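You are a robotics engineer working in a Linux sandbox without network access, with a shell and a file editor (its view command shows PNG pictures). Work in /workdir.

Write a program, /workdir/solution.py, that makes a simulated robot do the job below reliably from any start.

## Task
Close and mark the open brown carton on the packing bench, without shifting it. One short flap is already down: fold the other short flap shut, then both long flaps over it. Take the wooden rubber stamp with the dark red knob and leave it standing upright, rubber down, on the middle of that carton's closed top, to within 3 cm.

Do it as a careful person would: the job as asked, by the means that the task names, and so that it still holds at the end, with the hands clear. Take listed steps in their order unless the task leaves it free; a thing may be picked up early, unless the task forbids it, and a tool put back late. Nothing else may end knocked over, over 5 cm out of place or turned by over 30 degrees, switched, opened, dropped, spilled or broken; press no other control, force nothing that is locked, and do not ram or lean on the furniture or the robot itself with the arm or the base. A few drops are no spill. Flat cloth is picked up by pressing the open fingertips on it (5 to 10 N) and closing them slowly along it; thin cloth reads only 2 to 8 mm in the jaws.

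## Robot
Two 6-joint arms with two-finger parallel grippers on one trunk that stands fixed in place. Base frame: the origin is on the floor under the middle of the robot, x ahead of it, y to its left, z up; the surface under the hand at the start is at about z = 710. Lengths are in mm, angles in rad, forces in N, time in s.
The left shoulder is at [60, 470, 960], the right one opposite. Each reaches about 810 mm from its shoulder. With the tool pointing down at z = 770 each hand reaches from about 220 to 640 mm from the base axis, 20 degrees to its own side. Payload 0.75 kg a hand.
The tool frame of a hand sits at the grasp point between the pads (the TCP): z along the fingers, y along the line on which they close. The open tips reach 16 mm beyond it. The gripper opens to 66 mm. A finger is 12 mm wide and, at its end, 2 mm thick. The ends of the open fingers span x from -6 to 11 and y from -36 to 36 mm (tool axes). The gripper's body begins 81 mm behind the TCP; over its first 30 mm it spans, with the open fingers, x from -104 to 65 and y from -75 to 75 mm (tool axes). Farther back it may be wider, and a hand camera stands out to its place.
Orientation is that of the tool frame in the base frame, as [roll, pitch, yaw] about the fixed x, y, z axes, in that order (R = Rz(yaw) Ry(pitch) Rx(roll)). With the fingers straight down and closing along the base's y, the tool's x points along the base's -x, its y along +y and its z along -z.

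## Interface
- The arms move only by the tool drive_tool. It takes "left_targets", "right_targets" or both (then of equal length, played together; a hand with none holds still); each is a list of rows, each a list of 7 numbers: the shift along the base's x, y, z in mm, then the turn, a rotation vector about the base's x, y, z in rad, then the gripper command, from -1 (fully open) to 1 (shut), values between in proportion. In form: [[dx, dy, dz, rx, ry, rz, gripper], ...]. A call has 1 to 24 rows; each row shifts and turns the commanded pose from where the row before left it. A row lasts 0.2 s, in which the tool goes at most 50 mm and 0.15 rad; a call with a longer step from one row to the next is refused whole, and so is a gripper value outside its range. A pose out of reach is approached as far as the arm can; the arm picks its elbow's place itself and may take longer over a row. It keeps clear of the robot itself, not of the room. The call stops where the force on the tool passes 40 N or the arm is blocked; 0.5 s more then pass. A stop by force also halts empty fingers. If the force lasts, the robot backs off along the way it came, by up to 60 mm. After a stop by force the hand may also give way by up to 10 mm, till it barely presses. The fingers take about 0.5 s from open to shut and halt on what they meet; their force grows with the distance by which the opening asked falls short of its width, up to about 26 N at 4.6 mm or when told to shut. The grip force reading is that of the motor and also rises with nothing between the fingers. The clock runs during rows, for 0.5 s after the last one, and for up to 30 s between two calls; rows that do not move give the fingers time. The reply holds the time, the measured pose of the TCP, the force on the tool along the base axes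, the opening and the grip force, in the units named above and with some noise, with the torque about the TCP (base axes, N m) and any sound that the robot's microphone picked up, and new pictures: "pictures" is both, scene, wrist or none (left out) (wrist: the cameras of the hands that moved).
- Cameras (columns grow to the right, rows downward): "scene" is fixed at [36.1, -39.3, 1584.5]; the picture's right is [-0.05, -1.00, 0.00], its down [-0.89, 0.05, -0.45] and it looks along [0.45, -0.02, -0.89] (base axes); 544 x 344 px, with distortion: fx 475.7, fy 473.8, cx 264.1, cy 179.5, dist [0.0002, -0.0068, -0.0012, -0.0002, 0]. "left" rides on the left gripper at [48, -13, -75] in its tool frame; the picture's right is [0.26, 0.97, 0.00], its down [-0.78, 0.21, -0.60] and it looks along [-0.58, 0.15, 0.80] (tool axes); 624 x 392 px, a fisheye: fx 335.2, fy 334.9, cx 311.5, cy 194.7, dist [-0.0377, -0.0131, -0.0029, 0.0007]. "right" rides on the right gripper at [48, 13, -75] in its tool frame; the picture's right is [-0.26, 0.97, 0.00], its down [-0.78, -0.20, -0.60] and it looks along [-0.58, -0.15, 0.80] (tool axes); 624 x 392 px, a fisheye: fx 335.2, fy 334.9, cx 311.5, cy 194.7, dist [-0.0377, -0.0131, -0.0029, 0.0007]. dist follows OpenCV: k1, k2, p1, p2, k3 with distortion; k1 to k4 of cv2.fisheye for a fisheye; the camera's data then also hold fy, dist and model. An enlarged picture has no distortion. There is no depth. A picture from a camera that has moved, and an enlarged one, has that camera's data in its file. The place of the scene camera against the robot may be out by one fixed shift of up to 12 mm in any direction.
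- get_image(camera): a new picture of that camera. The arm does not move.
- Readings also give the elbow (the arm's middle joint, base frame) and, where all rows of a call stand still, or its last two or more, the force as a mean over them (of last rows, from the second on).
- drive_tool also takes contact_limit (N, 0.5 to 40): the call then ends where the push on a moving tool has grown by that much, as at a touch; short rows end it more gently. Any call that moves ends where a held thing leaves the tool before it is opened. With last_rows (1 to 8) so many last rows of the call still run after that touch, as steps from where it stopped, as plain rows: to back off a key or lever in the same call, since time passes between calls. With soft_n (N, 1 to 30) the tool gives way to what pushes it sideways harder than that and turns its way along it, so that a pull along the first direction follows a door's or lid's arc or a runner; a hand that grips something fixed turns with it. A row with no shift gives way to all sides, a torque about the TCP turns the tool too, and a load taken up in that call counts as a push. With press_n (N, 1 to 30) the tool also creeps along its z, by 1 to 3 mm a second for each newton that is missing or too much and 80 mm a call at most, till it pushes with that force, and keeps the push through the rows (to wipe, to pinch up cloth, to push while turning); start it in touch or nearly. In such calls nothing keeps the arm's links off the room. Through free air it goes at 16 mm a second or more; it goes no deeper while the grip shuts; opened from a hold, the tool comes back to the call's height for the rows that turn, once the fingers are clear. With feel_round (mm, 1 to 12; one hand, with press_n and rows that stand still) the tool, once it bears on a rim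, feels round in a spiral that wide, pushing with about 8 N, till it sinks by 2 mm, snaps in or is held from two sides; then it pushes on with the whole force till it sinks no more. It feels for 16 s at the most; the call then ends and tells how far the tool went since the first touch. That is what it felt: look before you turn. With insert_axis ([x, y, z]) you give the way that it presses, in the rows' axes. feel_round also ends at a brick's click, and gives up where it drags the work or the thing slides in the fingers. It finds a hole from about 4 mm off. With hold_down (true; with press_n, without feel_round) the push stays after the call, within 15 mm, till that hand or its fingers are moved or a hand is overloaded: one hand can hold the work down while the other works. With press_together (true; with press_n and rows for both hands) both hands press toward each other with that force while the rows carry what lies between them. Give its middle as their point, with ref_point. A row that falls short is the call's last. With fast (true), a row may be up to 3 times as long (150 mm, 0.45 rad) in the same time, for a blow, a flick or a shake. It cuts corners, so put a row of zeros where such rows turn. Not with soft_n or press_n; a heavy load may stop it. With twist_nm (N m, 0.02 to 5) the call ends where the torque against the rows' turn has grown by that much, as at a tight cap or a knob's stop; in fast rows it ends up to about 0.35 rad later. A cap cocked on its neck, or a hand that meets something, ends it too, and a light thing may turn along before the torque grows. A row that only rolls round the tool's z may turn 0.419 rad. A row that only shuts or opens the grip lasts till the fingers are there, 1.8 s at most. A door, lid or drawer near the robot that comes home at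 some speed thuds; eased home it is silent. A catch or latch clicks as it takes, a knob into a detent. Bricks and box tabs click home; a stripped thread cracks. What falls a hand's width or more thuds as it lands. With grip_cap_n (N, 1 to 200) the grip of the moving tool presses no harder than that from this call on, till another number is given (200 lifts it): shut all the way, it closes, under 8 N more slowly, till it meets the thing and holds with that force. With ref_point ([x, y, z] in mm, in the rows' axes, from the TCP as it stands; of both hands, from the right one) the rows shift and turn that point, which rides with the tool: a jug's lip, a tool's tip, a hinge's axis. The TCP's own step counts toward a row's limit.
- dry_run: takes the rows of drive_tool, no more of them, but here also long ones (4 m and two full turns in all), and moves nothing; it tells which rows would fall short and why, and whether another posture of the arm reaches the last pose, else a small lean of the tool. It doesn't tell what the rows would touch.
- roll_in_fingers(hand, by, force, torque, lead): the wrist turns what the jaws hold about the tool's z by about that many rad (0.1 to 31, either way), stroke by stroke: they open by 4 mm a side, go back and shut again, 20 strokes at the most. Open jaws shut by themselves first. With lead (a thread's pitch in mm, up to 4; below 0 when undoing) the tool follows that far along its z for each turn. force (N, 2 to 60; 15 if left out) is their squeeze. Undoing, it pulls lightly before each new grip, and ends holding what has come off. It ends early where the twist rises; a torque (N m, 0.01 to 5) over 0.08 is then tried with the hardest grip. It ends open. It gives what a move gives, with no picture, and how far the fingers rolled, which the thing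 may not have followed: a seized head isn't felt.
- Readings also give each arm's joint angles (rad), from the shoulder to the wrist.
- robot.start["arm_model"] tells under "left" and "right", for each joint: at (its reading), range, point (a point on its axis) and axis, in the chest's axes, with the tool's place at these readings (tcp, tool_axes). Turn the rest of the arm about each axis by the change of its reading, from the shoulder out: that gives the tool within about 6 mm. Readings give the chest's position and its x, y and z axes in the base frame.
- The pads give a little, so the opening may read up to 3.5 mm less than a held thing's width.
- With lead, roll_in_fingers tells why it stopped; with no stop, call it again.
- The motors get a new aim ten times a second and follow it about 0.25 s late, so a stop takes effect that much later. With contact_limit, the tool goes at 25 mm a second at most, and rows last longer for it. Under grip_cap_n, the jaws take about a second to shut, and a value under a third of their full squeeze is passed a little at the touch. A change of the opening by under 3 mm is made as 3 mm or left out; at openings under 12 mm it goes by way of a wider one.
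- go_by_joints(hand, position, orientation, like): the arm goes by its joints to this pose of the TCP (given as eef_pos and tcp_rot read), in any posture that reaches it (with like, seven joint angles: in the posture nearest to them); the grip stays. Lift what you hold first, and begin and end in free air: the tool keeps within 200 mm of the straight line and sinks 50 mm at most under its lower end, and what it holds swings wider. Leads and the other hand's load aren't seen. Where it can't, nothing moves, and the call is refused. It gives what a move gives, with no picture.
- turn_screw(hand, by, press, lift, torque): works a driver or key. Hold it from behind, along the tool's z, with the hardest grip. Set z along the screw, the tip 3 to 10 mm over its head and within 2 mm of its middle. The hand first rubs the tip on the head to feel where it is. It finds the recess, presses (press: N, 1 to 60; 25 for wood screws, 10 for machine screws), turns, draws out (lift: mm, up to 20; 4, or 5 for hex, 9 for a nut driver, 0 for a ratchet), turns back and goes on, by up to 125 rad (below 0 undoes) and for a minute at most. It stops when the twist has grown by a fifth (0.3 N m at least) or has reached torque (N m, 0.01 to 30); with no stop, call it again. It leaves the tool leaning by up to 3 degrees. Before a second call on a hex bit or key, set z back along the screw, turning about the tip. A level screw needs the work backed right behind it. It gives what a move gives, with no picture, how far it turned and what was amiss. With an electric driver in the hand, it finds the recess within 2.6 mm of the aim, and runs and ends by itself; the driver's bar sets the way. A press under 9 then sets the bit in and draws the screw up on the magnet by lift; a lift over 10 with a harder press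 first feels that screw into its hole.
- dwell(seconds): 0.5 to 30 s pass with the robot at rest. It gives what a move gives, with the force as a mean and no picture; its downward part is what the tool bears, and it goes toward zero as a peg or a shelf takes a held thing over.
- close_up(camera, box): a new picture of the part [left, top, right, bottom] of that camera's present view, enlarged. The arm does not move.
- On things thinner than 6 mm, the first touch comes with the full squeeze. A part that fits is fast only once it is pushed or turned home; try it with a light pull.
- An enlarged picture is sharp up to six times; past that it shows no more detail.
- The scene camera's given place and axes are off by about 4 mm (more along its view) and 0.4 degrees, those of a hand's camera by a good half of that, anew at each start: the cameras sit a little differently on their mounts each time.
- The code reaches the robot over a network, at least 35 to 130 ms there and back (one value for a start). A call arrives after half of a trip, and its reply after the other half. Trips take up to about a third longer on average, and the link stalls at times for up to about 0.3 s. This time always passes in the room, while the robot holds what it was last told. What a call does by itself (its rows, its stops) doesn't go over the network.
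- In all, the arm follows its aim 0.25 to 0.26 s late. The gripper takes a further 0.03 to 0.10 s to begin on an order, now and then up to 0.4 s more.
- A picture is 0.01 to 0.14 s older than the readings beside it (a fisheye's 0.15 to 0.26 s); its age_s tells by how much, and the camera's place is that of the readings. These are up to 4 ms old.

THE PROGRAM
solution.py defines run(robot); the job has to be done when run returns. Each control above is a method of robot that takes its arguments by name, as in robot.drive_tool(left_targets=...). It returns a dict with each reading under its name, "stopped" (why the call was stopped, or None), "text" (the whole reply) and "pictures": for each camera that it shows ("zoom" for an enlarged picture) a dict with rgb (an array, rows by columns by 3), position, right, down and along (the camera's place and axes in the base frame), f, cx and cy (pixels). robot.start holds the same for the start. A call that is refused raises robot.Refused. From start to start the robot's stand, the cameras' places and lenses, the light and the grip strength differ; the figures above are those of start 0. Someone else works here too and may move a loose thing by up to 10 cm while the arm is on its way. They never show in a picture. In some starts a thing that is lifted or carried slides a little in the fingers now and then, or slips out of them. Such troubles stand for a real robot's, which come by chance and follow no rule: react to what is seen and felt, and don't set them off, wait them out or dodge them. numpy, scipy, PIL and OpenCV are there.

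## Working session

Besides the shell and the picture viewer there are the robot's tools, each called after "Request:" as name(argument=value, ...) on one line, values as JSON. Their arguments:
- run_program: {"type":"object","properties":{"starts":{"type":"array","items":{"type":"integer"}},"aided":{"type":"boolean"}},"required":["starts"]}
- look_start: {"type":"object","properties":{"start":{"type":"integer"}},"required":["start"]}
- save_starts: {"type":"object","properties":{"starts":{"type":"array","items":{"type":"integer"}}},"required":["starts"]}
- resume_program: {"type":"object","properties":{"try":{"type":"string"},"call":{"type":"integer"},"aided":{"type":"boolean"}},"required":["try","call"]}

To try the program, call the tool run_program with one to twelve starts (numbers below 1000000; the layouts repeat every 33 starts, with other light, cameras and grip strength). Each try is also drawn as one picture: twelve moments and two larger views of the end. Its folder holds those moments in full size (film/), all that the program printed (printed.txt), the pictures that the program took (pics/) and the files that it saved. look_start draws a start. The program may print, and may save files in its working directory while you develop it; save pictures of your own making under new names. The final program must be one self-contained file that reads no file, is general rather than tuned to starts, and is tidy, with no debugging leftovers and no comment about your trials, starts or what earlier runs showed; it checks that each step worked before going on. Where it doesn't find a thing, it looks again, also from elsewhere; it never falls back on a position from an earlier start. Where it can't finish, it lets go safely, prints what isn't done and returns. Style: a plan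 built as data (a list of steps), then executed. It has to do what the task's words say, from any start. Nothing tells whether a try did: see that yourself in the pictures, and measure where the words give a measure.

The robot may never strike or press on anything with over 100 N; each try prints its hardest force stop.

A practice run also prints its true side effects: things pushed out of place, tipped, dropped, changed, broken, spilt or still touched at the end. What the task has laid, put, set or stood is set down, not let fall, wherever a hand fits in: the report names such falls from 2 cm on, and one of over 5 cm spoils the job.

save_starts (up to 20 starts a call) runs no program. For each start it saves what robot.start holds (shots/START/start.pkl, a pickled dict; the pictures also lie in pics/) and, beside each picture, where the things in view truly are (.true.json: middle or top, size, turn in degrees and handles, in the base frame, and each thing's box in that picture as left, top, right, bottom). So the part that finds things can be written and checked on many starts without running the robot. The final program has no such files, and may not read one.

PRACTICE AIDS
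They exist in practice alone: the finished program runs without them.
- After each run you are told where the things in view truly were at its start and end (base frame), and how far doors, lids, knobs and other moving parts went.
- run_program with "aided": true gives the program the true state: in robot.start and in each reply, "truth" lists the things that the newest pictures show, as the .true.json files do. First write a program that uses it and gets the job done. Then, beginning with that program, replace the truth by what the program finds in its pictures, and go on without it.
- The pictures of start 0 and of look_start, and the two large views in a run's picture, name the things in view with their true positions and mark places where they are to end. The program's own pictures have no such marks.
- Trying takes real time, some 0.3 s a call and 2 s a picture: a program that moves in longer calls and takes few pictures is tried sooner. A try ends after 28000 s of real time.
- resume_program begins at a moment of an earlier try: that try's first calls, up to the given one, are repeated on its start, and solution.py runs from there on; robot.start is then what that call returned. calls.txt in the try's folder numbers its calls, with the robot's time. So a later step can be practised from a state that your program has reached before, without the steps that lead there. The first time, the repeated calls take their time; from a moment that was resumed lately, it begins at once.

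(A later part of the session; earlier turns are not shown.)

```bash
cd /workdir/dev; cat p2.py
```

```text
# ---------------------------------------------------------------- pictures

def bench_colour(rgb):
    """The lit bench top's colour in a picture, by which that camera's brightness and cast are taken out."""
    pixels = cv2.GaussianBlur(rgb.astype(np.float32), (0, 0), 1.0).reshape(-1, 3)
    red, green, blue = pixels.T
    wood = (green > 1.2 * blue) & (red > 0.9 * green) & (red < 1.45 * green) & (green > 30) & (red < 248)
    if wood.sum() < 500:
        return BENCH_RGB
    return np.median(pixels[wood & (green >= np.median(green[wood]))], axis=0)


class View:
    """A picture with its camera model and a map for each colour that the shapes have."""

    def __init__(self, picture, bench, tool=None, opening=0.0):
        self.picture, self.on_hand = picture, tool is not None
        axes = np.column_stack([picture[key] for key in ("right", "down", "along")])
        self.camera = Pose(Rotation.from_matrix(axes).as_matrix(), np.array(picture["position"], float))
        self.pivot = tool.pos if self.on_hand else self.camera.pos
        self.focal = np.array([picture["f"], picture.get("fy", picture["f"])])
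        self.centre = np.array([picture["cx"], picture["cy"]])
        self.size = np.array(picture["rgb"].shape[1::-1])
        self.unhidden = np.ones(picture["rgb"].shape[:2], np.uint8)
        if self.on_hand:
            for side in (-1, 1):
                corners = np.clip(self.project(tool.apply(finger_sections(opening, side))), -4000, 4000)
                for near, far in zip(corners, corners[1:]):
                    cv2.fillConvexPoly(self.unhidden, cv2.convexHull(np.vstack([near, far]).astype(np.int32)), 0)
            self.unhidden = cv2.erode(self.unhidden, np.ones((7, 7), np.uint8))
        rgb = cv2.GaussianBlur(picture["rgb"].astype(np.float32), (0, 0), 0.8) * (BENCH_RGB / bench).astype(np.float32)
        red, green, blue = np.moveaxis(rgb, 2, 0)
        hue, paleness = (green - blue) / np.maximum(red - blue, 3), green / (red + 1)
        warm = ramp((red - blue) / (red + 8), 0.12, 0.24)
        card = warm * ramp(hue, 0.40, 0.50) * ramp(hue, 0.70, 0.63)
        wood = warm * ramp(paleness, 0.42, 0.62) * ramp(hue + paleness, 1.39, 1.30)
        knob = warm * ramp(red, 115, 85) * ramp(paleness, 0.18, 0.30) * ramp(paleness, 0.68, 0.52) * ramp(hue, 0.55, 0.45)
        self.colours = np.dstack([np.zeros_like(hue), card, wood, knob])
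        self.tones = np.dstack([np.log(rgb + 15), 2 * warm * np.clip(hue, 0, 1)])
        self.blurred = {}

    def project(self, points):
        x, y, z = np.moveaxis(self.camera.local(points), -1, 0)
        radius = np.hypot(x, y) + 1e-9
        k = self.picture.get("dist")
        if self.picture.get("model") == "fisheye":
            angle = np.minimum(np.arctan2(radius, z), 1.5)
            spread = angle * np.polyval([k[3], k[2], k[1], k[0], 1], angle * angle)
        else:
            spread = np.minimum(radius / np.maximum(z, 1e-3), 1.5)
            if k is not None:
                spread = spread * np.polyval([k[4], k[1], k[0], 1], spread * spread)
        return np.stack([x, y], -1) * (spread / radius)[..., None] * self.focal + self.centre

    def scale(self, point):
        """Pixels per millimetre at a point."""
        return self.focal[0] / np.linalg.norm(point - self.camera.pos)

    def in_line(self, point, height):
        """The point at another height that looks the same from the camera."""
        sight = point - self.camera.pos
        return self.camera.pos + sight * (height - self.camera.pos[2]) / sight[2]

    def shows(self, pixels):
        inside = np.all((pixels >= 3) & (pixels < self.size - 3), axis=-1)
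        column, row = np.moveaxis(np.clip(pixels, 0, self.size - 1).astype(int), -1, 0)
        return inside & (self.unhidden[row, column] > 0)

    def sample(self, pixels, blur):
        """Colour maps and tones at the pixels (an array of rows by columns by 2), blurred."""
        if blur not in self.blurred:
            self.blurred[blur] = [cv2.GaussianBlur(image, (0, 0), blur) for image in (self.colours, self.tones)]
        pixels = pixels.astype(np.float32)
        return [cv2.remap(image, pixels, None, cv2.INTER_LINEAR, borderMode=cv2.BORDER_REPLICATE) for image in self.blurred[blur]]

    def patches(self, colour, radius, height, count):
        """Places within reach, at that height, where a patch of that colour and radius shows; the clearest first."""
        pitch = radius / 6
        xs, ys = (np.arange(low, high, pitch) for low, high in WORK_AREA)
        grid = np.stack(np.meshgrid(xs, ys, [height], indexing="ij"), -1)[:, :, 0]
        pixels = self.project(grid)
        plan = self.sample(pixels, 0.8)[0][..., colour] * self.shows(pixels)
        strength = cv2.GaussianBlur(plan, (0, 0), 3.5) - 0.5 * cv2.GaussianBlur(plan, (0, 0), 9)
        peak = (strength == cv2.dilate(strength, np.ones((13, 13), np.uint8))) & (strength > 0.15)
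        return grid[peak][np.argsort(-strength[peak])[:count]]


class Outline:
    """The edges of a shape that a view should show at a pose, and how well it shows them at poses near that one."""

    def __init__(self, view, shape, pose, parts=None):
        self.view, self.scale = view, view.scale(pose.pos)
        origin = pose.local(view.camera.pos)
        edges = [part.outline(origin, max(6.0 / self.scale, 1.5)) for part in (parts or shape)]
        points, tangents = np.vstack([edge[0] for edge in edges]), np.vstack([edge[1] for edge in edges])
        visible = first_hit(shape, origin, unit(points - origin))[0] > np.linalg.norm(points - origin, axis=1) - 1.0
        points, across = points[visible], unit(np.cross(points - origin, tangents)[visible] + 1e-9)

        def beside(sign):
            _, label, colour = first_hit(shape, origin, unit(points + 0.25 * sign * across - origin))
            past_a_slit = first_hit(shape, origin, unit(points + 6.0 * sign * across - origin))[2]
            return label, np.where(colour == NONE, past_a_slit, colour)

        (label_a, colour_a), (label_b, colour_b) = beside(1), beside(-1)
        pixels = view.project(pose.apply(points))
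        keep = (label_a != label_b) & view.shows(pixels)
        self.share = keep.sum() / max((label_a != label_b).sum(), 1)
        self.points = points[keep]
        self.normals = unit(view.project(pose.apply(points + 0.25 * across))[keep] - pixels[keep] + 1e-9)
        self.sides = (np.eye(4)[colour_a[keep]] - np.eye(4)[colour_b[keep]]).astype(np.float32)
        self.coloured = self.sides.any(1)
        self.usable = len(self.points) >= 12

    def evidence(self, points, tolerance):
        """Colour contrast (-1 to 1) and edge strength (0 to 1) for each row of placed points; tolerance in mm."""
        pixels = self.view.project(points)
        reach = 2 ** (np.round(2 * np.log2(np.clip(tolerance * self.scale, 1.4, 22))) / 2)
        colour_a, tone_a = self.view.sample(pixels + reach * self.normals, 0.5 * reach)
        colour_b, tone_b = self.view.sample(pixels - reach * self.normals, 0.5 * reach)
        contrast = np.clip(np.einsum("ijk,jk->ij", colour_a - colour_b, self.sides), -1, 1)
        step = np.sqrt(np.einsum("ijk,ijk->ij", tone_a - tone_b, tone_a - tone_b))
        return contrast, step / (step + 0.6)

    def score(self, points, tolerance):
        contrast, edge = self.evidence(points, tolerance)
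        return (contrast + edge).mean(1)


# pose: where the hand has to be sent; seen: the same as the slanting hand's camera has it; match: 0 to 1;
# share: how much of the outline is in view.
Fit = namedtuple("Fit", "pose seen score match share")


def fit(view, shape, pose, shift, spin, tolerances):
    """Refine a shape's pose in a view. shift (mm) and spin (degrees about the base axes) tell how far it may be out.

    A hand is turned some degrees away from its reading; that slant is found along with the pose.
    """
    slant = HAND_SLANT if view.on_hand else 0.0
    sigma = np.concatenate([np.ones(3) * shift, np.radians(np.ones(3) * spin), np.radians(np.ones(3) * slant)])
    rng = np.random.default_rng(0)

    def placed(steps):
        steps = steps * sigma
        rot, pos = Rotation.from_rotvec(steps[:, 3:6]).as_matrix() @ pose.rot, pose.pos + steps[:, :3]
        leaning = Rotation.from_rotvec(steps[:, 6:]).as_matrix()
        return Pose(rot, pos), Pose(leaning @ rot, np.einsum("nij,nj->ni", leaning, pos - view.pivot) + view.pivot)

    def single(step):
        return [Pose(batch.rot[0], batch.pos[0]) for batch in placed(step[None])]

    mean, spread, trials = np.zeros(9), np.eye(9), 1200
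    for tolerance in tolerances:
        outline = Outline(view, shape, single(mean)[1])
        if not outline.usable:
            return Fit(pose, pose, 0.0, 0.0, outline.share)
        for _ in range(6):
            steps = rng.multivariate_normal(mean, spread, trials)
            seen = placed(steps)[1]
            points = outline.points @ seen.rot.transpose(0, 2, 1) + seen.pos[:, None]
            best = steps[np.argsort(0.002 * (steps ** 2).sum(1) - outline.score(points, tolerance))[:30]]
            spread = 0.8 * (best - mean).T @ (best - mean) / len(best) + 0.2 * spread
            mean, trials = best.mean(0), 300
        spread = 2.0 * spread
    found, seen = single(mean)
    outline = Outline(view, shape, seen)
    if outline.coloured.sum() < 6:
        return Fit(pose, pose, 0.0, 0.0, outline.share)
    contrast, edge = (row[0] for row in outline.evidence(seen.apply(outline.points)[None], 1.5 * tolerances[-1]))
    return Fit(found, seen, float((contrast + edge).mean()), float(contrast[outline.coloured].mean()), outline.share)


def likeliest(view, shape, seeds, span, tolerance, count):
    """Slide each seed pose over the bench by up to span; the poses that suit the view best."""
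    steps = np.arange(-span, span + 0.1, 0.7 * tolerance)
    offsets = np.stack(np.meshgrid(steps, steps, [0.0]), -1).reshape(-1, 3)
    ranked = []
    for seed in seeds:
        outline = Outline(view, shape, seed)
        if outline.usable and outline.share > 0.4:
            scores = outline.score(seed.apply(outline.points) + offsets[:, None], tolerance)
            ranked.append((scores.max(), seed.shifted(offsets[scores.argmax()])))
    return [pose for _, pose in sorted(ranked, key=lambda entry: -entry[0])[:count]]


def best_of(fits, least_match):
    return max((found for found in fits if found and found.match >= least_match), key=lambda found: found.score, default=None)


def fit_carton(view, angles, pose):
    return fit(view, carton_shape(angles), pose, 10, (0, 0, 2), (8, 4, 2, 1))


def fit_stamp(view, pose, shift, spin):
    return fit(view, STAMP, pose, shift, spin, (3, 1.5, 0.8, 0.5))


def search_stamp(view, knob, floors):
    """The stamp with its knob in line with a place: standing or lying, on any of the floors."""
    seeds = [Pose(turn(UP, yaw) @ rest, view.in_line(knob, floor + height))
             for floor in floors for rest, height, yaws in STAMP_RESTS for yaw in yaws]
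    return best_of((fit_stamp(view, pose, 6, (5, 5, 8)) for pose in likeliest(view, STAMP, seeds, 8.5, 3, 4)), STAMP_MATCH)


def flap_misfit(view, seen, angles, name):
    """For each of FLAP_ANGLES: how much of the view, in areas of that flap, is not as the flap at this angle has it.

    Each face of the carton should show as card in one even tone, and the rest as something else.
    """
    flap, pitch = FLAPS[name], 3.0
    reach = np.arange(-flap.length, flap.length, pitch)
    sweep = np.stack(np.meshgrid(np.arange(-flap.width / 2, flap.width / 2, pitch), reach, reach), -1).reshape(-1, 3)
    sweep = sweep[(sweep[:, 2] >= 0) & (np.hypot(sweep[:, 1], sweep[:, 2]) <= flap.length)]
    points = flap.hinge + sweep @ np.array([np.cross(UP, flap.outward), flap.outward, UP])
    pixels = view.project(seen.apply(points))
    chosen = np.unique(np.round(pixels / (pitch * view.scale(seen.pos))), axis=0, return_index=True)[1]
    chosen = chosen[view.shows(pixels[chosen])]
    misfit = np.zeros(len(FLAP_ANGLES))
    if len(chosen) == 0:
        return misfit
    colours, tones = (row[0] for row in view.sample(pixels[chosen][None], 1.0))
    origin, opening = seen.local(view.camera.pos), 2
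    for index, angle in enumerate(FLAP_ANGLES):
        labels = first_hit(carton_shape({**angles, name: angle}), origin, unit(points[chosen] - origin))[1]
        for label in np.unique(labels):
            card, tone = colours[labels == label, CARD], tones[labels == label, 0]
            if label < 0:
                misfit[index] += card.sum()
            elif label == opening:
                misfit[index] += 0.35 * len(card)
            else:
                misfit[index] += np.minimum(1 - card + np.abs(tone - np.median(tone)) / 1.2, 1).sum()
    return misfit * pitch ** 2 / (flap.width * flap.length)
```

```bash
cd /workdir/dev; cat p3.py
```

```text
# ---------------------------------------------------------------- arms

def hand_axes(yaw, tilt, lean):
    """Tool axes with the camera facing the bearing yaw and the fingers tilted from straight down toward the bearing lean."""
    return turn(UP, lean) @ turn([0, 1, 0], -tilt) @ turn(UP, yaw - lean) @ FINGERS_DOWN


def hand_points(opening):
    """Points on the hand in the tool frame, and the room that each should keep."""
    fingers = np.vstack([finger_sections(opening, side, 7).reshape(-1, 3) for side in (-1, 1)])
    body = np.array(list(product((-104, -60, -20, 25, 65), (-75, -38, 0, 38, 75), (-81, -111))), float)
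    wrist = np.array(list(product((-60, 0, 50), (-45, 0, 45), (-150, -190, -230))), float)
    points = np.vstack([fingers, body, wrist])
    return points, 15 * ramp(points[:, 2], 10, -40)


def room(rots, positions, opening, carton, shape):
    """For each hand pose, the room that it has to spare toward the bench and the carton."""
    points, margin = hand_points(opening)
    cloud = points @ rots.transpose(0, 2, 1) + positions[..., None, :]
    gaps = [cloud[..., 2] - carton.pos[2]] + [part.distance(carton.local(cloud)) for part in shape]
    return (np.min(gaps, axis=0) - margin).min(1)


def crowding(spare, wanted):
    """A cost for having less room to spare than is wanted; inf where there is none."""
    return np.where(spare > -3, (np.maximum(wanted - spare, 0) / 5) ** 2, np.inf)


class Arm:
    """One arm: its readings, the pose that it was last sent to, and its moves."""

    def __init__(self, robot, side):
        start = robot.start
        self.robot, self.side, self.grip = robot, side, OPEN
        self.read(start)
        self.aim = self.pose
        self.shoulder = np.add(start["chest position"], start["arm_model"][side]["point"][1])
        camera = start["pictures"][side]
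        self.lens = self.pose.local(np.array(camera["position"]))
        self.sight = unit(np.array(camera["along"]) - 0.2 * np.array(camera["down"])) @ self.pose.rot

    def read(self, reply):
        turned = Rotation.from_euler("xyz", reply[f"{self.side}_tcp_rot"]).as_matrix()
        self.pose = Pose(turned, np.array(reply[f"{self.side}_eef_pos"]))
        self.lift, self.opening = reply[f"{self.side}_ft_force"][2], reply[f"{self.side}_opening"]

    def holds(self):
        return self.grip == CLOSED and 6 < self.opening < 34

    def strain(self, rots, positions):
        """For each pose, how awkward it is for the arm: far out, or with the wrist straight or much turned; inf: no way."""
        x_axis, y_axis, z_axis = np.moveaxis(rots, -1, 0)
        wrist = positions - HAND_LENGTH * z_axis - self.shoulder
        span, outward = np.linalg.norm(wrist, axis=-1), unit(wrist * [1, 1, 0])
        rise = np.arcsin(wrist[:, 2] / span)
        upper, fore = (rise + sign * np.arccos(np.clip((a * a + span * span - b * b) / (2 * a * span), -1, 1))
                       for sign, a, b in ((1, UPPER_ARM, FOREARM), (-1, FOREARM, UPPER_ARM)))
        forearm = np.cos(fore)[:, None] * outward + np.sin(fore)[:, None] * UP
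        sideways, bend_axis = np.cross(UP, outward), unit(np.cross(forearm, z_axis) + 1e-9)
        bend, roll = angle_between(forearm, z_axis), angle_between(bend_axis, sideways)
        twist = np.degrees(np.abs(np.arctan2(dot(x_axis, bend_axis), dot(y_axis, bend_axis))))
        cost = (np.maximum(span - 510, 0) / 22) ** 2 + (np.maximum(32 - bend, 0) / 10) ** 2
        cost += (roll / 50) ** 2 + (twist / 90) ** 2
        possible = (span < LONGEST_SPAN) & (dot(wrist, outward) > 120) & (np.degrees(upper) > 11)
        possible &= (bend < 118) & (roll < 110) & (twist < 160)
        return np.where(possible, cost, np.inf)

    def drive(self, rows):
        for first in range(0, len(rows), 24):
            reply = self.robot.drive_tool(**{f"{self.side}_targets": rows[first:first + 24]}, pictures="none")
            self.read(reply)
            if reply["stopped"]:
                self.aim = self.pose
                raise Trouble(f"the {self.side} arm was stopped: {reply['stopped']}")

    def move(self, *poses, pace=35.0, rest=0):
        """Go through the poses in straight lines, pace mm a row, then stand still for some rows."""
        rows = []
        for pose in poses:
            shift, spin = pose.pos - self.aim.pos, Rotation.from_matrix(pose.rot @ self.aim.rot.T).as_rotvec()
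            count = int(max(np.linalg.norm(shift) / pace, np.linalg.norm(spin) / 0.12)) + 1
            rows += [[*(shift / count).tolist(), *(spin / count).tolist(), self.grip]] * count
            self.aim = pose
        self.drive(rows + [[0.0] * 6 + [self.grip]] * rest)

    def set_grip(self, grip):
        self.grip = grip
        self.move(rest=4)

    def steer(self, point, pace=7.0):
        """Head for a point, making up for how far the soft joints now trail their aim."""
        self.move(Pose(self.aim.rot, point + np.clip(self.aim.pos - self.pose.pos, -25, 25)), pace=pace)

    def settle(self, point, within=2.0):
        for _ in range(4):
            if np.linalg.norm(self.pose.pos - point) < within or self.lift > 12:
                break
            self.steer(point)

    def lower(self, lowest):
        """Go down in small steps as far as that height; if the hand meets something before, ease off and return True."""
        friction = [5.5]
        while self.pose.pos[2] > lowest:
            before = self.pose.pos[2]
            self.move(self.aim.shifted(-3 * UP))
            sunk, behind = before - self.pose.pos[2], self.pose.pos[2] - self.aim.pos[2]
            if sunk > 2:
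                friction.append(self.lift)
            elif sunk < 1.2 and self.lift > np.median(friction) + 4 or behind > 20:
                self.move(self.aim.shifted(min(behind, 6) * UP))
                return True
        return False

    def touches_near(self, height):
        return self.lower(height - 12) and self.pose.pos[2] < height + 12

    def watching(self, point, distance):
        """The pose from which the hand's camera has a point between the open fingers."""
        heading = bearing(point - self.shoulder)
        rot = hand_axes(heading, 20, heading)
        return Pose(rot, point - rot @ (self.lens + distance * self.sight))

    def withdraw(self):
        """Draw the fingers back along themselves, a little upward."""
        back = -self.pose.rot[:, 2]
        self.move(self.pose.shifted(25 * back + 15 * UP), self.pose.shifted(60 * back + 25 * UP), pace=12)

    def rise(self):
        if self.aim.pos[2] < CLEAR_Z:
            self.move(self.aim.at_height(CLEAR_Z), pace=20)

    def park(self):
        if self.holds():
            raise Trouble(f"the {self.side} hand still holds the stamp")
        if np.linalg.norm(self.aim.pos - PARK[self.side]) > 1:
            self.rise()
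            self.grip = OPEN
            self.move(Pose(FINGERS_DOWN, PARK[self.side]))
```

```bash
cd /workdir/dev; cat p4.py
```

```text
# ---------------------------------------------------------------- the job

Sighting = namedtuple("Sighting", "view fit")
Grasp = namedtuple("Grasp", "arm pick place end")


class Job:
    """What is known of the carton and the stamp, and the ways to look at and handle them."""

    def __init__(self, robot):
        self.robot = robot
        self.arms = {side: Arm(robot, side) for side in PARK}
        self.bench = {camera: bench_colour(picture["rgb"]) for camera, picture in robot.start["pictures"].items()}
        self.carton = None
        self.angles = {**dict.fromkeys(FLAPS, STANDING), "short b": SHUT}
        self.miss = None
        self.surveyor = None
        self.top_clear = True
        self.taken_from = None
        self.sights_tried = []
        self.folds = Counter()

    # Looking

    def as_view(self, camera, picture):
        arm = self.arms.get(camera)
        return View(picture, self.bench[camera], arm.pose, arm.opening) if arm else View(picture, self.bench[camera])

    def view(self, camera):
        return self.as_view(camera, self.robot.get_image(camera=camera)["pictures"][camera])

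    def enlarged(self, camera, view, point, radius):
        half = max(radius * view.scale(point), 20)
        middle = np.clip(view.project(point), 0, view.size)
        box = np.concatenate([np.maximum(middle - half, 0), np.minimum(middle + half, view.size)])
        return self.as_view(camera, self.robot.close_up(camera=camera, box=box.astype(int).tolist())["pictures"]["zoom"])

    def look_around(self, sight):
        """Try a search with the scene camera, then with the hands' cameras from several places."""
        self.park()
        found = sight("scene")
        for (x, y), (side, sign) in product(((400, 200), (380, -30), (540, 120), (280, 60)), (("right", -1), ("left", 1))):
            if found:
                break
            arm = self.arms[side]
            self.park(but=arm)
            arm.move(arm.watching(np.array([x, sign * y, BENCH_Z + 40]), 440), rest=2)
            found = sight(side)
        return found

    def sight_carton(self, camera):
        """The carton in that camera's view: near where it was, or else wherever card shows."""
        view, shape = self.view(camera), carton_shape(self.angles)
        searches = [([self.carton], 110, 1)] if self.carton else []
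        yaws = np.arange(-84, 90, 12) + bearing(self.carton.rot[:, 0]) if self.carton else np.arange(0, 360, 12)
        for place in view.patches(CARD, 95, BENCH_Z + 120, 3):
            searches.append(([Pose(turn(UP, yaw), at_height(place, BENCH_Z)) for yaw in yaws], 63, 3))
        for seeds, span, count in searches:
            guesses = likeliest(view, shape, seeds, span, 9, count)
            if guesses:
                close = self.enlarged(camera, view, guesses[0].pos + 100 * UP, 150)
                found = best_of((fit_carton(close, self.angles, guess) for guess in guesses), CARTON_MATCH)
                if found:
                    self.carton = found.pose
                    return Sighting(close, found)
        return None

    def sight_stamp(self, camera):
        """The stamp in that camera's view, wherever dark red shows."""
        view, fits = self.view(camera), []
        for place in view.patches(KNOB, KNOB_RADIUS, BENCH_Z + 70, 6):
            floors = [BENCH_Z + 7]
            if self.over_carton(view.in_line(place, BENCH_Z + CARTON_TOP + 40), 40):
                floors.append(BENCH_Z + CARTON_TOP)
            fits.append(search_stamp(self.enlarged(camera, view, place, 90), place, floors))
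            if best_of(fits, 0.6):
                break
        return best_of(fits, STAMP_MATCH)

    def over_carton(self, point, margin=0.0):
        return np.all(np.abs(self.carton.local(point)[:2]) < CARTON_HALF[:2] + margin)

    def read_flaps(self, sightings):
        """The flaps' angles by all sightings together. Short flaps that lie under a long one are shut."""
        angles = dict(self.angles)
        for name in LONG_FLAPS + SHORT_FLAPS:
            if name in SHORT_FLAPS and any(angles[cover] == SHUT for cover in LONG_FLAPS):
                angles[name] = SHUT
                continue
            misfit = sum(flap_misfit(view, found.seen, angles, name) for view, found in sightings)
            if misfit[FLAP_ANGLES.index(angles[name])] > misfit.min() + 0.14:
                angles[name] = FLAP_ANGLES[misfit.argmin()]
        return angles

    def stamp_miss(self, sightings):
        """From the middle of the top to the stamp, if it is seen standing there."""
        misses = []
        for view, carton in sightings:
            top = carton.seen.apply(CARTON_TOP * UP)[2]
            places = [place for place in view.patches(KNOB, KNOB_RADIUS, top + KNOB_HEIGHT, 3) if self.over_carton(place, 10)]
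            stamp = best_of((search_stamp(view, place, [top]) for place in places), STAMP_MATCH)
            if stamp and angle_between(stamp.seen.rot[:, 2], carton.seen.rot[:, 2]) < UPRIGHT:
                eye, knob = carton.seen.local(view.camera.pos), carton.seen.local(stamp.seen.pos)
                knob = eye + (knob - eye) * (CARTON_TOP + KNOB_HEIGHT - eye[2]) / (knob - eye)[2]
                misses.append(self.carton.rot @ at_height(knob, 0))
        return np.mean(misses, axis=0) if misses else None

    def survey(self, arm=None):
        """Measure the carton with the scene camera and a hand's own, and see how its flaps and the stamp are."""
        self.surveyor = None
        self.park()
        sightings = [self.sight_carton("scene")]
        if not (self.carton or self.look_around(self.sight_carton)):
            raise Trouble("the open carton is not to be seen")
        arm = arm or min(self.arms.values(), key=lambda each: np.linalg.norm(each.shoulder - self.carton.pos))
        self.park(but=arm)
        arm.move(arm.watching(at_height(self.carton.pos, BENCH_Z + 103), 320), rest=2)
        sightings.append(self.sight_carton(arm.side))
        if not sightings[-1]:
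            self.look_around(self.sight_carton)
            raise Trouble(f"the {arm.side} hand does not see the carton")
        sightings = [sighting for sighting in sightings if sighting]
        angles = self.read_flaps(sightings) if self.top_clear else self.angles
        if angles != self.angles:
            self.angles = angles
            self.carton = fit_carton(sightings[-1].view, angles, self.carton).pose
        self.miss = self.stamp_miss(sightings) if self.flaps_shut(FLAPS) else None
        self.surveyor = arm

    def survey_with(self, arm):
        """Have this hand measure the carton itself, since each hand is off its readings in its own way."""
        if self.surveyor is not arm:
            angles = self.angles
            self.survey(arm)
            if self.angles != angles:
                raise Trouble("a flap is not as it was")

    def confirm_carton(self, arm):
        view, shape = self.view(arm.side), carton_shape(self.angles)
        for guess in likeliest(view, shape, [self.carton], 110, 9, 1):
            found = fit_carton(view, self.angles, guess)
            if found.match > CARTON_MATCH and np.linalg.norm((found.pose.pos - self.carton.pos)[:2]) > 20:
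                raise Trouble("the carton has been moved")

    # Flaps

    def flaps_shut(self, names):
        return all(self.angles[name] == SHUT for name in names)

    def fingertip_path(self, name, arm):
        """From beside a flap, over its arc, to just above its shut place; wider if it leans out or was missed before."""
        flap, radius = FLAPS[name], 41.0
        along = np.cross(UP, flap.outward)
        pivot = flap.hinge + along * np.clip(self.carton.local(arm.shoulder) @ along, -flap.leeway, flap.leeway)
        lead_in = [(35, 41), (22, 41), (10, 41)]
        if self.angles[name] > STANDING or self.folds[name]:
            lead_in = [(65, 20), (53, 23), (42, 28), (31, 33), (21, 37), (10, 40)]
        path = [pivot + out * flap.outward + up * UP for out, up in lead_in]
        path += [pivot + radius * flap_direction(flap, angle) + 2 * UP for angle in np.linspace(0, -75, 7)]
        return self.carton.apply(np.array(path))

    def choose_push(self, name):
        """The arm and tool axes that follow a flap's path with most ease and room, the camera facing the carton."""
        inward = bearing(-self.carton.rot @ FLAPS[name].outward)
        options = np.array(list(product(range(-90, 91, 30), range(0, 46, 5), range(0, 360, 15))))
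        rots = np.array([hand_axes(inward + askew, tilt, lean) for askew, tilt, lean in options])
        others = carton_shape({other: angle for other, angle in self.angles.items() if other != name and angle != SHUT})
        best, least = None, np.inf
        for arm in self.arms.values():
            path = self.fingertip_path(name, arm)
            beside, upright, shut = (path[index] - FINGERTIP * rots[..., 2] for index in (0, -7, -1))
            past_it = room(rots, beside, 0, self.carton, carton_shape(self.angles))
            past_others = np.min([room(rots, stop, 0, self.carton, others) for stop in (beside, upright, shut)], axis=0)
            cost = np.mean([arm.strain(rots, stop) for stop in (beside * [1, 1, 0] + CLEAR_Z * UP, beside, shut)], axis=0)
            cost += (options[:, 0] / 70) ** 2 + (options[:, 1] / 30) ** 2 + 0.3 * (arm is not self.surveyor)
            cost += crowding(past_it + 8, 16) + crowding(past_others, 12)
            if cost.min() < least:
                best, least = (arm, rots[cost.argmin()]), cost.min()
        if not best:
            raise Trouble("the flap is out of reach")
        return best

    def fold(self, names):
        """Push the nearest of these flaps that is still up through its arc with the shut fingers, and press it home."""
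        name = min((name for name in names if self.angles[name] != SHUT),
                   key=lambda name: np.linalg.norm(self.carton.apply(FLAPS[name].hinge)[:2]))
        arm, rot = self.choose_push(name)
        self.survey_with(arm)
        path = self.fingertip_path(name, arm) - FINGERTIP * rot[:, 2]
        arm.move(Pose(rot, at_height(path[0], CLEAR_Z)), rest=2)
        self.confirm_carton(arm)
        self.folds[name] += 1
        arm.set_grip(CLOSED)
        arm.move(Pose(rot, path[0] + 25 * UP), pace=20)
        for point in path:
            arm.steer(point)
        if not arm.touches_near(self.carton.apply(FLAPS[name].hinge)[2] + 6 - FINGERTIP * rot[2, 2]):
            raise Trouble("the fingers did not come to rest on the shut flap")
        self.angles = {**self.angles, name: SHUT}
        arm.rise()

    # The stamp

    def stamp_in_place(self):
        return self.miss is not None and np.linalg.norm(self.miss) < CENTRED

    @staticmethod
    def approach(rots, stamp):
        """Where the TCP is to look at the stamp, to be just short of it, and to grip its knob."""
        knobs = ((-45, 0, 110), (0, 0, 45), (0, 0, 7 if is_lying(stamp.rot) else 2))
        return [stamp.pos - rots @ np.array(knob, float) for knob in knobs]

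    def knob_place(self, rot):
        """Where the knob is when the stamp rests on the middle of the top at that turn."""
        return self.carton.apply(CARTON_TOP * UP) + at_height(25 * rot[:, 2], resting_height(rot))

    def stamp_ends(self, rot):
        """Turns in which the stamp may be set on the top, each with a cost.

        A fallen stamp that cannot be stood up in one go is laid there first, with its knob toward an arm.
        """
        ends = [(turn(UP, yaw), 0.0) for yaw in range(0, 360, 10)]
        if is_lying(rot):
            for arm, askew in product(self.arms.values(), (-30, 0, 30)):
                yaw = bearing(arm.shoulder - self.carton.pos) + askew - bearing(rot[:, 2])
                ends.append((turn(UP, yaw) @ rot, 15.0))
        return ends

    def choose_grasp(self, stamp):
        """The way to take and place the stamp with most ease and room, the jaws square to its handle."""
        shape, start = carton_shape(self.angles), stamp.rot if is_lying(stamp.rot) else np.eye(3)
        floor = self.carton.pos[2] + CARTON_TOP * self.over_carton(stamp.pos)
        stamp = stamp.at_height(max(stamp.pos[2], floor + KNOB_RADIUS + 2))
        picks = start @ np.array([hand_axes(yaw, tilt, yaw) for tilt in range(-132, 133, 4) for yaw in range(0, 360, 10)])
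        stops, lifted = self.approach(picks, stamp), at_height(stamp.pos, CARRY_Z)
        pick_cost = crowding(np.min([room(picks, stop, WIDEST, self.carton, shape) for stop in stops], axis=0), 12)
        pick_cost += (angle_between(picks[..., 2], -UP) / 40) ** 2
        best, least = None, np.inf
        for arm in self.arms.values():
            sights = picks @ arm.sight
            taking = pick_cost + np.max([arm.strain(picks, stop) for stop in stops + [lifted]], axis=0)
            taking += 3 * ramp(angle_between(sights, -UP), 35, 80)
            taking += sum(3 * ramp(angle_between(sights, tried), 25, 5) for tried in self.sights_tried)
            for end, end_cost in self.stamp_ends(start):
                swing, knob = Rotation.from_matrix(end @ start.T), self.knob_place(end)
                cost = taking + end_cost + (swing.magnitude() / 1.6) ** 2
                rots, cost = picks[cost < least], cost[cost < least]
                above = at_height(knob, CARRY_Z)
                places, between = swing.as_matrix() @ rots, (lifted + above) / 2
                midway = Rotation.from_rotvec(swing.as_rotvec() / 2).as_matrix() @ rots
                cost += np.max([arm.strain(midway, between), arm.strain(places, above), arm.strain(places, knob)], axis=0)
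                cost += crowding(room(midway, between, WIDEST, self.carton, shape), 20)
                cost += crowding(room(places, knob, WIDEST, self.carton, shape), 12)
                if cost.min(initial=np.inf) < least:
                    best, least = Grasp(arm, rots[cost.argmin()], places[cost.argmin()], end), cost.min()
        if not best:
            raise Trouble("no hand can take the stamp where it is")
        return best

    def take_stamp(self, arm, rot, stamp):
        """Go to the knob in three stages, measuring it anew at each, and grip it. Returns where it was."""
        self.sights_tried.append(rot @ arm.sight)
        lookout = Pose(rot, self.approach(rot, stamp)[0])
        arm.move(lookout.at_height(max(CLEAR_Z, lookout.pos[2])), lookout, pace=25, rest=2)
        view = self.view(arm.side)
        guesses = likeliest(view, STAMP, [stamp.shifted(rise * UP) for rise in (-15, 0, 15)], 30, 3, 2)
        found = best_of((fit_stamp(view, guess, 6, (3, 3, 6)) for guess in guesses), STAMP_MATCH)
        spare = 16 if is_lying(stamp.rot) else 6
        for stage, rise in ((1, 0), (2, spare)):
            if not found:
                break
            point = self.approach(rot, found.pose)[stage] + rise * UP
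            arm.steer(point, pace=12)
            arm.settle(point, within=4)
            arm.move(rest=1)
            found = best_of([fit_stamp(self.view(arm.side), found.pose, 4, (2, 2, 3))], STAMP_MATCH)
        if not found:
            raise Trouble("the stamp is not where it was")
        point = self.approach(rot, found.pose)[2]
        arm.settle(at_height(point, arm.pose.pos[2]))
        arm.lower(point[2] + (-8 if is_lying(stamp.rot) else 1))
        self.taken_from = arm.pose
        arm.set_grip(CLOSED)
        if not arm.holds():
            raise Trouble("the fingers missed the knob")
        return found.pose

    def stamp_in_hand(self, arm, expected):
        """The stamp's pose in the tool frame, as the hand's camera now shows it."""
        if not arm.holds():
            raise Trouble("the stamp has slipped out of the fingers")
        view, guess = self.view(arm.side), Pose(arm.pose.rot @ expected.rot, arm.pose.apply(expected.pos))
        guesses = [Pose(turn(arm.pose.rot[:, 1], swing) @ guess.rot, guess.pos) for swing in (0, -18, 18)]
        found = best_of((fit_stamp(view, each, 4, 6) for each in guesses), STAMP_MATCH)
        return Pose(arm.pose.rot.T @ found.seen.rot, arm.pose.local(found.seen.pos)) if found else expected

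    @staticmethod
    def righted(arm, rot, held, knob):
        """Tool axes near rot that hold the stamp as nearly upright at that place as the arm can."""
        axis = rot @ held.rot[:, 2]
        tilt = angle_between(axis, UP)
        if tilt < 12:
            return rot
        options = np.array(list(product(np.linspace(0, tilt, 7), range(-40, 41, 10))))
        rots = np.array([turn(UP, yaw) @ turn(np.cross(axis, UP), amount) @ rot for amount, yaw in options])
        cost = arm.strain(rots, knob) + ((tilt - options[:, 0]) / 4) ** 2 + (options[:, 1] / 40) ** 2
        if not np.isfinite(cost.min()) or tilt - options[cost.argmin(), 0] > UPRIGHT:
            raise Trouble("the stamp has turned too far in the fingers")
        return rots[cost.argmin()]

    @staticmethod
    def bring_down(arm, pose):
        """Lower what the hand holds toward that pose; True if it comes to rest there."""
        arm.move(Pose(pose.rot, arm.aim.pos))
        arm.settle(at_height(pose.pos, arm.pose.pos[2]), within=3)
        arm.move(arm.aim.at_height(pose.pos[2] + 18), pace=6)
        arm.steer(at_height(pose.pos, arm.pose.pos[2] - 4))
        return arm.touches_near(pose.pos[2])

    def move_stamp(self):
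        """Take the stamp by its knob and set it on the middle of the top."""
        found = self.look_around(self.sight_stamp)
        if not found:
            raise Trouble("the stamp is not to be seen")
        self.top_clear = not self.over_carton(found.pose.pos, 20)
        arm, pick, place, end = self.choose_grasp(found.pose)
        self.survey_with(arm)
        stamp = self.take_stamp(arm, pick, found.pose)
        self.top_clear = False
        held = Pose(arm.pose.rot.T @ stamp.rot, arm.pose.local(stamp.pos))
        knob = self.knob_place(end) if self.miss is None else stamp.pos - self.miss
        arm.move(arm.aim.at_height(CARRY_Z), pace=15)
        arm.move(arm.aim.shifted(np.clip(CARRY_Z - arm.pose.pos[2], 0, 25) * UP))
        arm.move(Pose(place, at_height(knob, arm.aim.pos[2])), pace=15, rest=2)
        held = self.stamp_in_hand(arm, held)
        if not is_lying(end):
            place = self.righted(arm, place, held, at_height(knob, CARRY_Z))
        if not self.bring_down(arm, Pose(place, knob - place @ held.pos)):
            raise Trouble("the stamp does not come to rest on the top")
        arm.set_grip(OPEN)
        arm.withdraw()

    # Ending a step

    def park(self, but=None):
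        for arm in self.arms.values():
            if arm is not but:
                arm.park()

    def let_go(self):
        """Put back what a hand still holds, and take both hands out of the way."""
        for arm, _ in product(self.arms.values(), range(3)):
            try:
                if arm.holds():
                    arm.rise()
                    arm.move(self.taken_from.at_height(CLEAR_Z), pace=15)
                    self.bring_down(arm, self.taken_from)
                    arm.set_grip(OPEN)
                if arm.aim.pos[2] < CLEAR_Z:
                    arm.withdraw()
                arm.park()
            except (Trouble, self.robot.Refused) as trouble:
                print(f"While clearing the hands: {trouble}")


Step = namedtuple("Step", "task act check")

PLAN = [
    Step("fold the short flap shut", lambda job: job.fold(SHORT_FLAPS), lambda job: job.flaps_shut(SHORT_FLAPS)),
    Step("fold one long flap over it", lambda job: job.fold(LONG_FLAPS), lambda job: any(job.flaps_shut([name]) for name in LONG_FLAPS)),
    Step("fold the other long flap", lambda job: job.fold(LONG_FLAPS), lambda job: job.flaps_shut(LONG_FLAPS)),
    Step("stand the stamp on the middle of the top", Job.move_stamp, Job.stamp_in_place),
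]


def run(robot):
    """Look, do the first step that is not yet seen to be done, and look again."""
    job, undone, tries = Job(robot), PLAN, Counter()
    for _ in range(ROUNDS):
        try:
            job.survey(job.surveyor)
            undone = [step for step in PLAN if not step.check(job)]
            if not undone or tries[undone[0].task] == TRIES:
                break
            tries[undone[0].task] += 1
            undone[0].act(job)
        except (Trouble, robot.Refused) as trouble:
            print(f"Setback: {trouble}")
            job.let_go()
    job.let_go()
    for step in undone:
        print(f"Not done: {step.task}")
    if not undone:
        print(f"The carton is shut, and the stamp stands {np.linalg.norm(job.miss):.0f} mm from the middle of its top.")
```

```bash
cd /workdir/dev; cat harness.py; echo ------; cat inject_drop.py; echo ------; cat summ.py; echo -----; cat rec.sh; echo ----; cat t12.py; echo; ls /workdir; cat /workdir/solution.py | tail -50
```

```text
# ---- dev harness
import pickle, time, traceback
np.set_printoptions(precision=1, suppress=True, linewidth=220)
_LOG, _TXT, _TRUTH, _LAST = [], [], {}, {}
def _pr(*a): _TXT.append(' '.join(' '.join(str(x).split()) for x in a))
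def _state():
    out = []
    for k, t in _TRUTH.items():
        if 'flap' in k: out.append('%s%.0f' % (k.split()[2][0], t['now']))
    c, s = _TRUTH.get('packing carton'), _TRUTH.get('rubber stamp')
    return ' '.join(sorted(out)) + (' C%s/%.0f' % (c['centre'][:2], c['yaw']) if c else '') + (' S%s/%.0f/%.0f' % (s['centre'], s['yaw'], s['tilt']) if s else '')
class _Proxy:
    def __init__(s, r): s.r, s.start, s.Refused = r, r.start, r.Refused; s.n = 0; s.note(r.start, 'start', {})
    def note(s, r, name, k):
        for t in r.get('truth') or []: _TRUTH[t['name']] = t
        if 'left_eef_pos' in r: _LAST.update({a: b for a, b in r.items() if a not in ('pictures', 'truth', 'text', 'arm_model')})
        if r.get('pictures'): _LOG.append(dict(pics=r['pictures'], truth=dict(_TRUTH), read=dict(_LAST), tag=_STACK[-1] if _STACK else '', n=s.n))
        if name == 'drive_tool':
            h = 'left' if 'left_targets' in k else 'right'
            _pr('   #%d' % s.n, h[0], len(k[h + '_targets']), 't%.0f' % r['time'], np.array(r[h + '_eef_pos']), 'F', np.array(r[h + '_ft_force']), 'op', r[h + '_opening'], 'j', np.degrees(r[h + '_joint angles'][3:]).round(), (r['stopped'] or '').split(' (the')[0].replace('stopped in', 'STOP')[:70], _state(), *[l for l in r['text'].split('\n') if 'hear' in l])
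    def __getattr__(s, name):
        def call(**k):
            s.n += 1; r = getattr(s.r, name)(**k); s.note(r, name, k); return r
        return call
_STACK = []
def _show(v):
    if isinstance(v, Fit): return 'Fit(%s yaw %.0f tilt %.0f s%.2f m%.2f sh%.2f)' % (v.pose.pos, bearing(v.pose.rot[:, 0]), angle_between(v.pose.rot[:, 2], UP), v.score, v.match, v.share)
    if isinstance(v, Sighting): return _show(v.fit)
    if isinstance(v, Pose): return 'Pose(%s z%s)' % (v.pos, (v.rot[:, 2] * 100).round())
    if isinstance(v, Arm): return v.side
    if isinstance(v, np.ndarray) and v.shape == (3, 3): return 'R(yaw %.0f tilt %.0f lean %.0f)' % (bearing(-v[:, 0]), angle_between(v[:, 2], -UP), bearing(v[:, 2]))
    if isinstance(v, tuple): return ' '.join(_show(x) for x in v)
    if isinstance(v, (View, Job, list, type({}.values()))): return ''
    return str(v)
def _trace(owner, name, args=True):
    f = owner[name] if isinstance(owner, dict) else getattr(owner, name)
    def g(*a, **k):
        _STACK.append(name)
        try: v = f(*a, **k)
        except Trouble as t: _pr(name, 'TROUBLE', t); raise
        finally: _STACK.pop()
        _pr(name, *([_show(x) for x in a if not isinstance(x, dict)] if args else []), '->', _show(v) if name != 'flap_misfit' else (v * 100).round()); return v
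    if isinstance(owner, dict): owner[name] = g
    else: setattr(owner, name, staticmethod(g) if isinstance(owner.__dict__[name], staticmethod) else g)
for _n in 'sight_carton sight_stamp read_flaps stamp_miss confirm_carton choose_push choose_grasp take_stamp stamp_in_hand righted bring_down survey'.split(): _trace(Job, _n)
_trace(Arm, 'touches_near')
for _n in ('fit_carton', 'fit_stamp'): _trace(globals(), _n, False)
_trace(globals(), 'flap_misfit')
_run = run
def run(robot):
    try: _run(_Proxy(robot))
    except Exception: print(traceback.format_exc())
    finally:
        pickle.dump(_LOG, open('log.pkl', 'wb')); open('rep.txt', 'w').write('\n'.join(_TXT) + '\n')
------

# ---- dev: open the fingers once during the first carry
_drive, _INJ = Arm.drive, {}
def _drive_inj(self, rows):
    if 'k' not in _INJ:
        rng = np.random.default_rng(int(abs(self.robot.start['left_eef_pos'][0] * 977 + self.robot.start['right_eef_pos'][1] * 131)))
        _INJ['k'] = int(rng.choice([2, 3, 4, 6, 9, 14, 18, 22, 26, 32]))
        print('INJECT row', _INJ['k'])
    if self.holds() and _INJ['k'] > 0:
        if len(rows) >= _INJ['k']:
            k, _INJ['k'] = _INJ['k'], 0
            _drive(self, rows[:k] + [[0.0] * 6 + [0.0]] * 3)
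            _drive(self, [[0.0] * 6 + [1.0]] * 3)
            self.aim = self.pose
            raise Trouble('injected drop')
        _INJ['k'] -= len(rows)
    _drive(self, rows)
Arm.drive = _drive_inj
------
import sys,re,glob,numpy as np
# summ.py RUNPREFIX: one line a start
for d in sorted(glob.glob(f'/workdir/runs/{sys.argv[1]}_start*'),key=lambda x:int(x.split('start')[-1])):
    try: L=open(d+'/rep.txt').read().split('\n')
    except Exception: print(d,'no rep'); continue
    mv=[l for l in L if l.startswith('#')]
    F=np.array([[float(x) for x in re.search(r'F \[([^]]*)\]',l).group(1).split()] for l in mv])
    g=[re.search(r'-> (\w+) R\(yaw (\S+) tilt (\d+)',l).groups() for l in L if l.startswith('choose_grasp') and '->' in l]
    touch=[]
    for i,l in enumerate(L):
        if l.startswith('touches_near') and '->' in l:
            m=L[i-2] if 'True' in l else L[i-1]; z=float(re.search(r'\[([^]]*)\]',m).group(1).split()[2]); fz=float(re.search(r'F \[([^]]*)\]',m).group(1).split()[2])
            touch.append('%+.0f/%.0fN'%(z-float(l.split()[2]),fz))
    C=re.findall(r'C\[([^]]*)\]',mv[-1]); St=re.findall(r'S\[([^]]*)\]/(\S+)/(\d+)',mv[-1])
    e=''
    if C and St: e=np.array(eval(St[0][0]))[:2]-np.array(eval(C[0])); e='err %s z%.0f tilt %s'%(e,eval(St[0][0])[2],St[0][2])
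    ms=[l.split('->')[1] for l in L if l.startswith('stamp_miss')][-1:]
    print(d.split('start')[-1],'C',C,mv[-1].split()[3],'Fmax %.0f'%np.linalg.norm(F,axis=1).max(),g,touch,e,'miss',ms,[l[:90] for l in L if 'TROUBLE' in l][:3])
-----
#!/bin/bash
# rec.sh RUN: the stamp handling in brief
awk '/^choose_grasp/{c++} c>='${2:-2} /workdir/runs/$1/rep.txt | awk '/^#/{last=$0; next} /^(choose_grasp|take_stamp|stamp_in_hand|righted|bring_down)/{ if(last!="" && $0 !~ /^(choose|righted)/) print last; last=""; print}' | sed -E 's/b-?[0-9]+ f-?[0-9]+ l-?[0-9]+ r-?[0-9]+ C[^S]*//; s/R\(yaw/R(/g; s/\.0([],])/\1/g' | cut -c1-160
----
import pickle,time,numpy as np,final as S,sys
np.set_printoptions(precision=1,suppress=True)
class R: start=pickle.load(open('../shots/0/start.pkl','rb'))
j=S.Job(R)
def sh(v): return 'R(yaw %.0f tilt %.0f lean %.0f)' % (S.bearing(-v[:, 0]), S.angle_between(v[:, 2], -S.UP), S.bearing(v[:, 2]))
def span(a,rot,p): return '%.0f'%np.linalg.norm(p-200*rot[:,2]-a.shoulder)
for y in(0,50,100):
    j.carton=S.Pose(np.eye(3),np.array([420,y,710.])); j.angles={**dict.fromkeys(S.FLAPS,5.),'short b':-90.}
    for n in('short a','long a','long b'):
        t=time.time(); a,r=j.choose_push(n); P=j.fingertip_path(n,a)-16*r[:,2]; print(y,n,a.side,sh(r),span(a,r,S.at_height(P[0],960)),span(a,r,P[-1]),'%.1fs'%(time.time()-t)); j.angles[n]=-90.; j.surveyor=a
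    for d in (0,-12,12):
        t=time.time(); p=np.array([364+d,y-248+d,785.]); g=j.choose_grasp(S.Pose(np.eye(3),p)); print(g.arm.side,sh(g.pick),sh(g.place),span(g.arm,g.pick,p),span(g.arm,g.place,np.array([420,y,937])),'%.1fs'%(time.time()-t))
    if len(sys.argv)>1:
      for pos in([380,y-150,724],[300,y-100,724],[400,y-300,724],[420,y,858]):
        out=[]
        for yaw in range(0,360,45):
            try: g=j.choose_grasp(S.Pose(S.turn(S.UP,yaw)@S.STAMP_RESTS[1][0],np.array(pos,float))); out.append('%s %.0f/%.0f%s'%(g.arm.side[0],S.angle_between(g.pick[:,2],-S.UP),S.angle_between(g.place[:,2],-S.UP),'L'*int(S.is_lying(g.end))))
            except S.Trouble: out.append('none')
        print('  lying',pos,out)

dev
pics
runs
shots
solution.py
start0
import numpy as np
def run(robot):
    s=robot.start
    print(list(s.keys())); print(s['right_eef_pos'],s['right_tcp_rot'],s['right_joint angles'])
    for rows in ([[20,0,-250,0,0,0,-1]],[[0,0,-100,0,0,0,-1]],[[0,0,0,0,0,1.5,-1]],[[0,0,0,0,0,-2.5,-1],[0,0,-50,0,0,0,-1]]):
        r=robot.dry_run(right_targets=rows); print('DRY',{k:v for k,v in r.items() if k!='pictures'})
    r=robot.drive_tool(right_targets=[[1,0,-25,0,0,0,-1]]*10,pictures='none'); print(r['stopped'],r['text'][:900], list(r.keys()))
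    r=robot.drive_tool(right_targets=[[0,0,25,0,0,0,-1]]*6,pictures='none'); print(r['right_eef_pos'])
    r=robot.go_by_joints(hand='right',position=[250,-400,1030],orientation=[3.1416,0,3.1416],like=[0.691, 0.065, 0.0, 1.431, 0.003, 1.658, 0.689]); print(r['text'][:900])
    r=robot.drive_tool(right_targets=[[0,0,0,0,0,0,-1]]*2,pictures='none'); print(r['right_eef_pos'],r['right_tcp_rot'])
```

```bash
cd /workdir/runs; ls | tail -30; d=$(ls -d 01[2-9]* | tail -1); echo $d; cat $d/printed.txt | cut -c1-700
```

```text
008_start2
009_start100
009_start101
009_start102
009_start103
009_start104
009_start105
009_start106
009_start107
009_start108
009_start109
009_start110
009_start111
010_start100
010_start103
010_start106
010_start109
010_start112
010_start113
010_start115
010_start116
011_start120
011_start121
011_start122
011_start123
011_start124
011_start125
011_start126
011_start127
012_start122
012_start122
['stopped', 'text', 'time', 'left_eef_pos', 'left_tcp_rot', 'left_ft_force', 'left_moment', 'left_opening', 'left_grip_force', 'left_joint angles', 'left_elbow', 'right_eef_pos', 'right_tcp_rot', 'right_ft_force', 'right_moment', 'right_opening', 'right_grip_force', 'right_joint angles', 'right_elbow', "right joints allow a turn about the tool's z of", 'chest position', 'chest axes', 'pictures', 'arm_model']
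[291.1, -231.3, 984.7] [-3.056, -0.611, -0.384] [1.15, -0.145, 0.0, 2.121, -0.677, 1.14, -1.351]
DRY {'stopped': None, 'text': "right hand would fall short: row 1 (row 1: the arm would meet the robot's body; short by 87.0 mm and 0.0 rad; no clear posture reaches the last pose from here; it does with the tool turned by [-0.157, 0.454, -0.192] rad about the base axes)", 'right hand would fall short': "row 1 (row 1: the arm would meet the robot's body; short by 87.0 mm and 0.0 rad; no clear posture reaches the last pose from here; it does with the tool turned by [-0.157, 0.454, -0.192] rad about the base axes)"}
DRY {'stopped': None, 'text': 'every row is in reach', 'every row is in reach': ''}
DRY {'stopped': None, 'text': 'right hand would fall short: row 1 (row 1: joint 6 at its end (1 is at the shoulder); short by 2.0 mm and 0.454 rad; another posture of the arm reaches the last pose)', 'right hand would fall short': 'row 1 (row 1: joint 6 at its end (1 is at the shoulder); short by 2.0 mm and 0.454 rad; another posture of the arm reaches the last pose)'}
DRY {'stopped': None, 'text': 'every row is in reach', 'every row is in reach': ''}
None time: 178.1
left_eef_pos: [250.4, 380.7, 1033.0]
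left_tcp_rot: [-3.135, -0.003, 3.136]
left_ft_force: [2.1, -0.7, 0.0]
left_moment: [-0.02, -0.02, 0.02]
left_opening: 66.0
left_grip_force: 0.0
left_joint angles: [0.433, -0.49, 0.0, 2.128, 0.007, 1.504, 0.426]
left_elbow: [-21.1, 506.8, 1253.0]
right_eef_pos: [297.4, -231.0, 821.7]
right_tcp_rot: [-3.058, -0.616, -0.37]
right_ft_force: [-1.0, 2.2, 6.5]
right_moment: [-0.34, -0.11, -0.29]
right_opening: 65.8
right_grip_force: 0.0
right_joint angles: [1.133, 0.246, 0.0, 2.325, -1.038, 0.723, -0.808]
right_elbow: [114.8, -352.1, 1237.1]
right hand out of reach, approached as far as the arm can: row 7 (row 7: the arm would meet the robot's body; short by 11.0 mm and 0.0 rad)
right joints allow a turn about the tool's z of: [3.84, -2.269]
chest position: [0.2, -0.1, 960.0]
chest axes: [[1.0, 0.0, 0.0], [0.0, 1.0, 0.0], [0.0, 0.0, 1.0]] ['stopped', 'text', 'time', 'left_eef_pos', 'left_tcp_rot', 'left_ft_force', 'left_moment', 'left_opening', 'left_grip_force', 'left_joint angles', 'left_elbow', 'right_eef_pos', 'right_tcp_rot', 'right_ft_force', 'right_moment', 'right_opening', 'right_grip_force', 'right_joint angles', 'right_elbow', 'right hand out of reach, approached as far as the arm can', "right joints allow a turn about the tool's z of", 'chest position', 'chest axes', 'pictures']
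[295.8, -231.7, 956.9]
time: 181.8
left_eef_pos: [250.4, 380.7, 1033.1]
left_tcp_rot: [-3.135, -0.002, 3.136]
left_ft_force: [2.6, -0.4, -0.1]
left_moment: [-0.01, -0.04, -0.05]
left_opening: 66.0
left_grip_force: 0.0
left_joint angles: [0.431, -0.492, 0.0, 2.128, 0.007, 1.504, 0.426]
left_elbow: [-21.1, 506.8, 1253.0]
right_eef_pos: [252.3, -399.2, 1026.2]
right_tcp_rot: [-3.136, -0.014, -3.133]
right_ft_force: [10.3, 5.6, 1.9]
right_moment: [0.1, -0.45, 0.02]
right_opening: 65.8
right_grip_force: 0.0
right_joint angles: [0.354, -0.497, 0.0, 2.155, 0.0, 1.499, 0.344]
right_elbow: [-25.1, -502.0, 1252.1]
chest position: [0.2, -0.1, 960.0]
chest axes: [[1.0, 0.0, 0.0], [0.0, 1.0, 0.0], [0.0, 0.0, 1.0]]
[252.0, -399.3, 1026.1] [-3.136, -0.016, -3.134]
```

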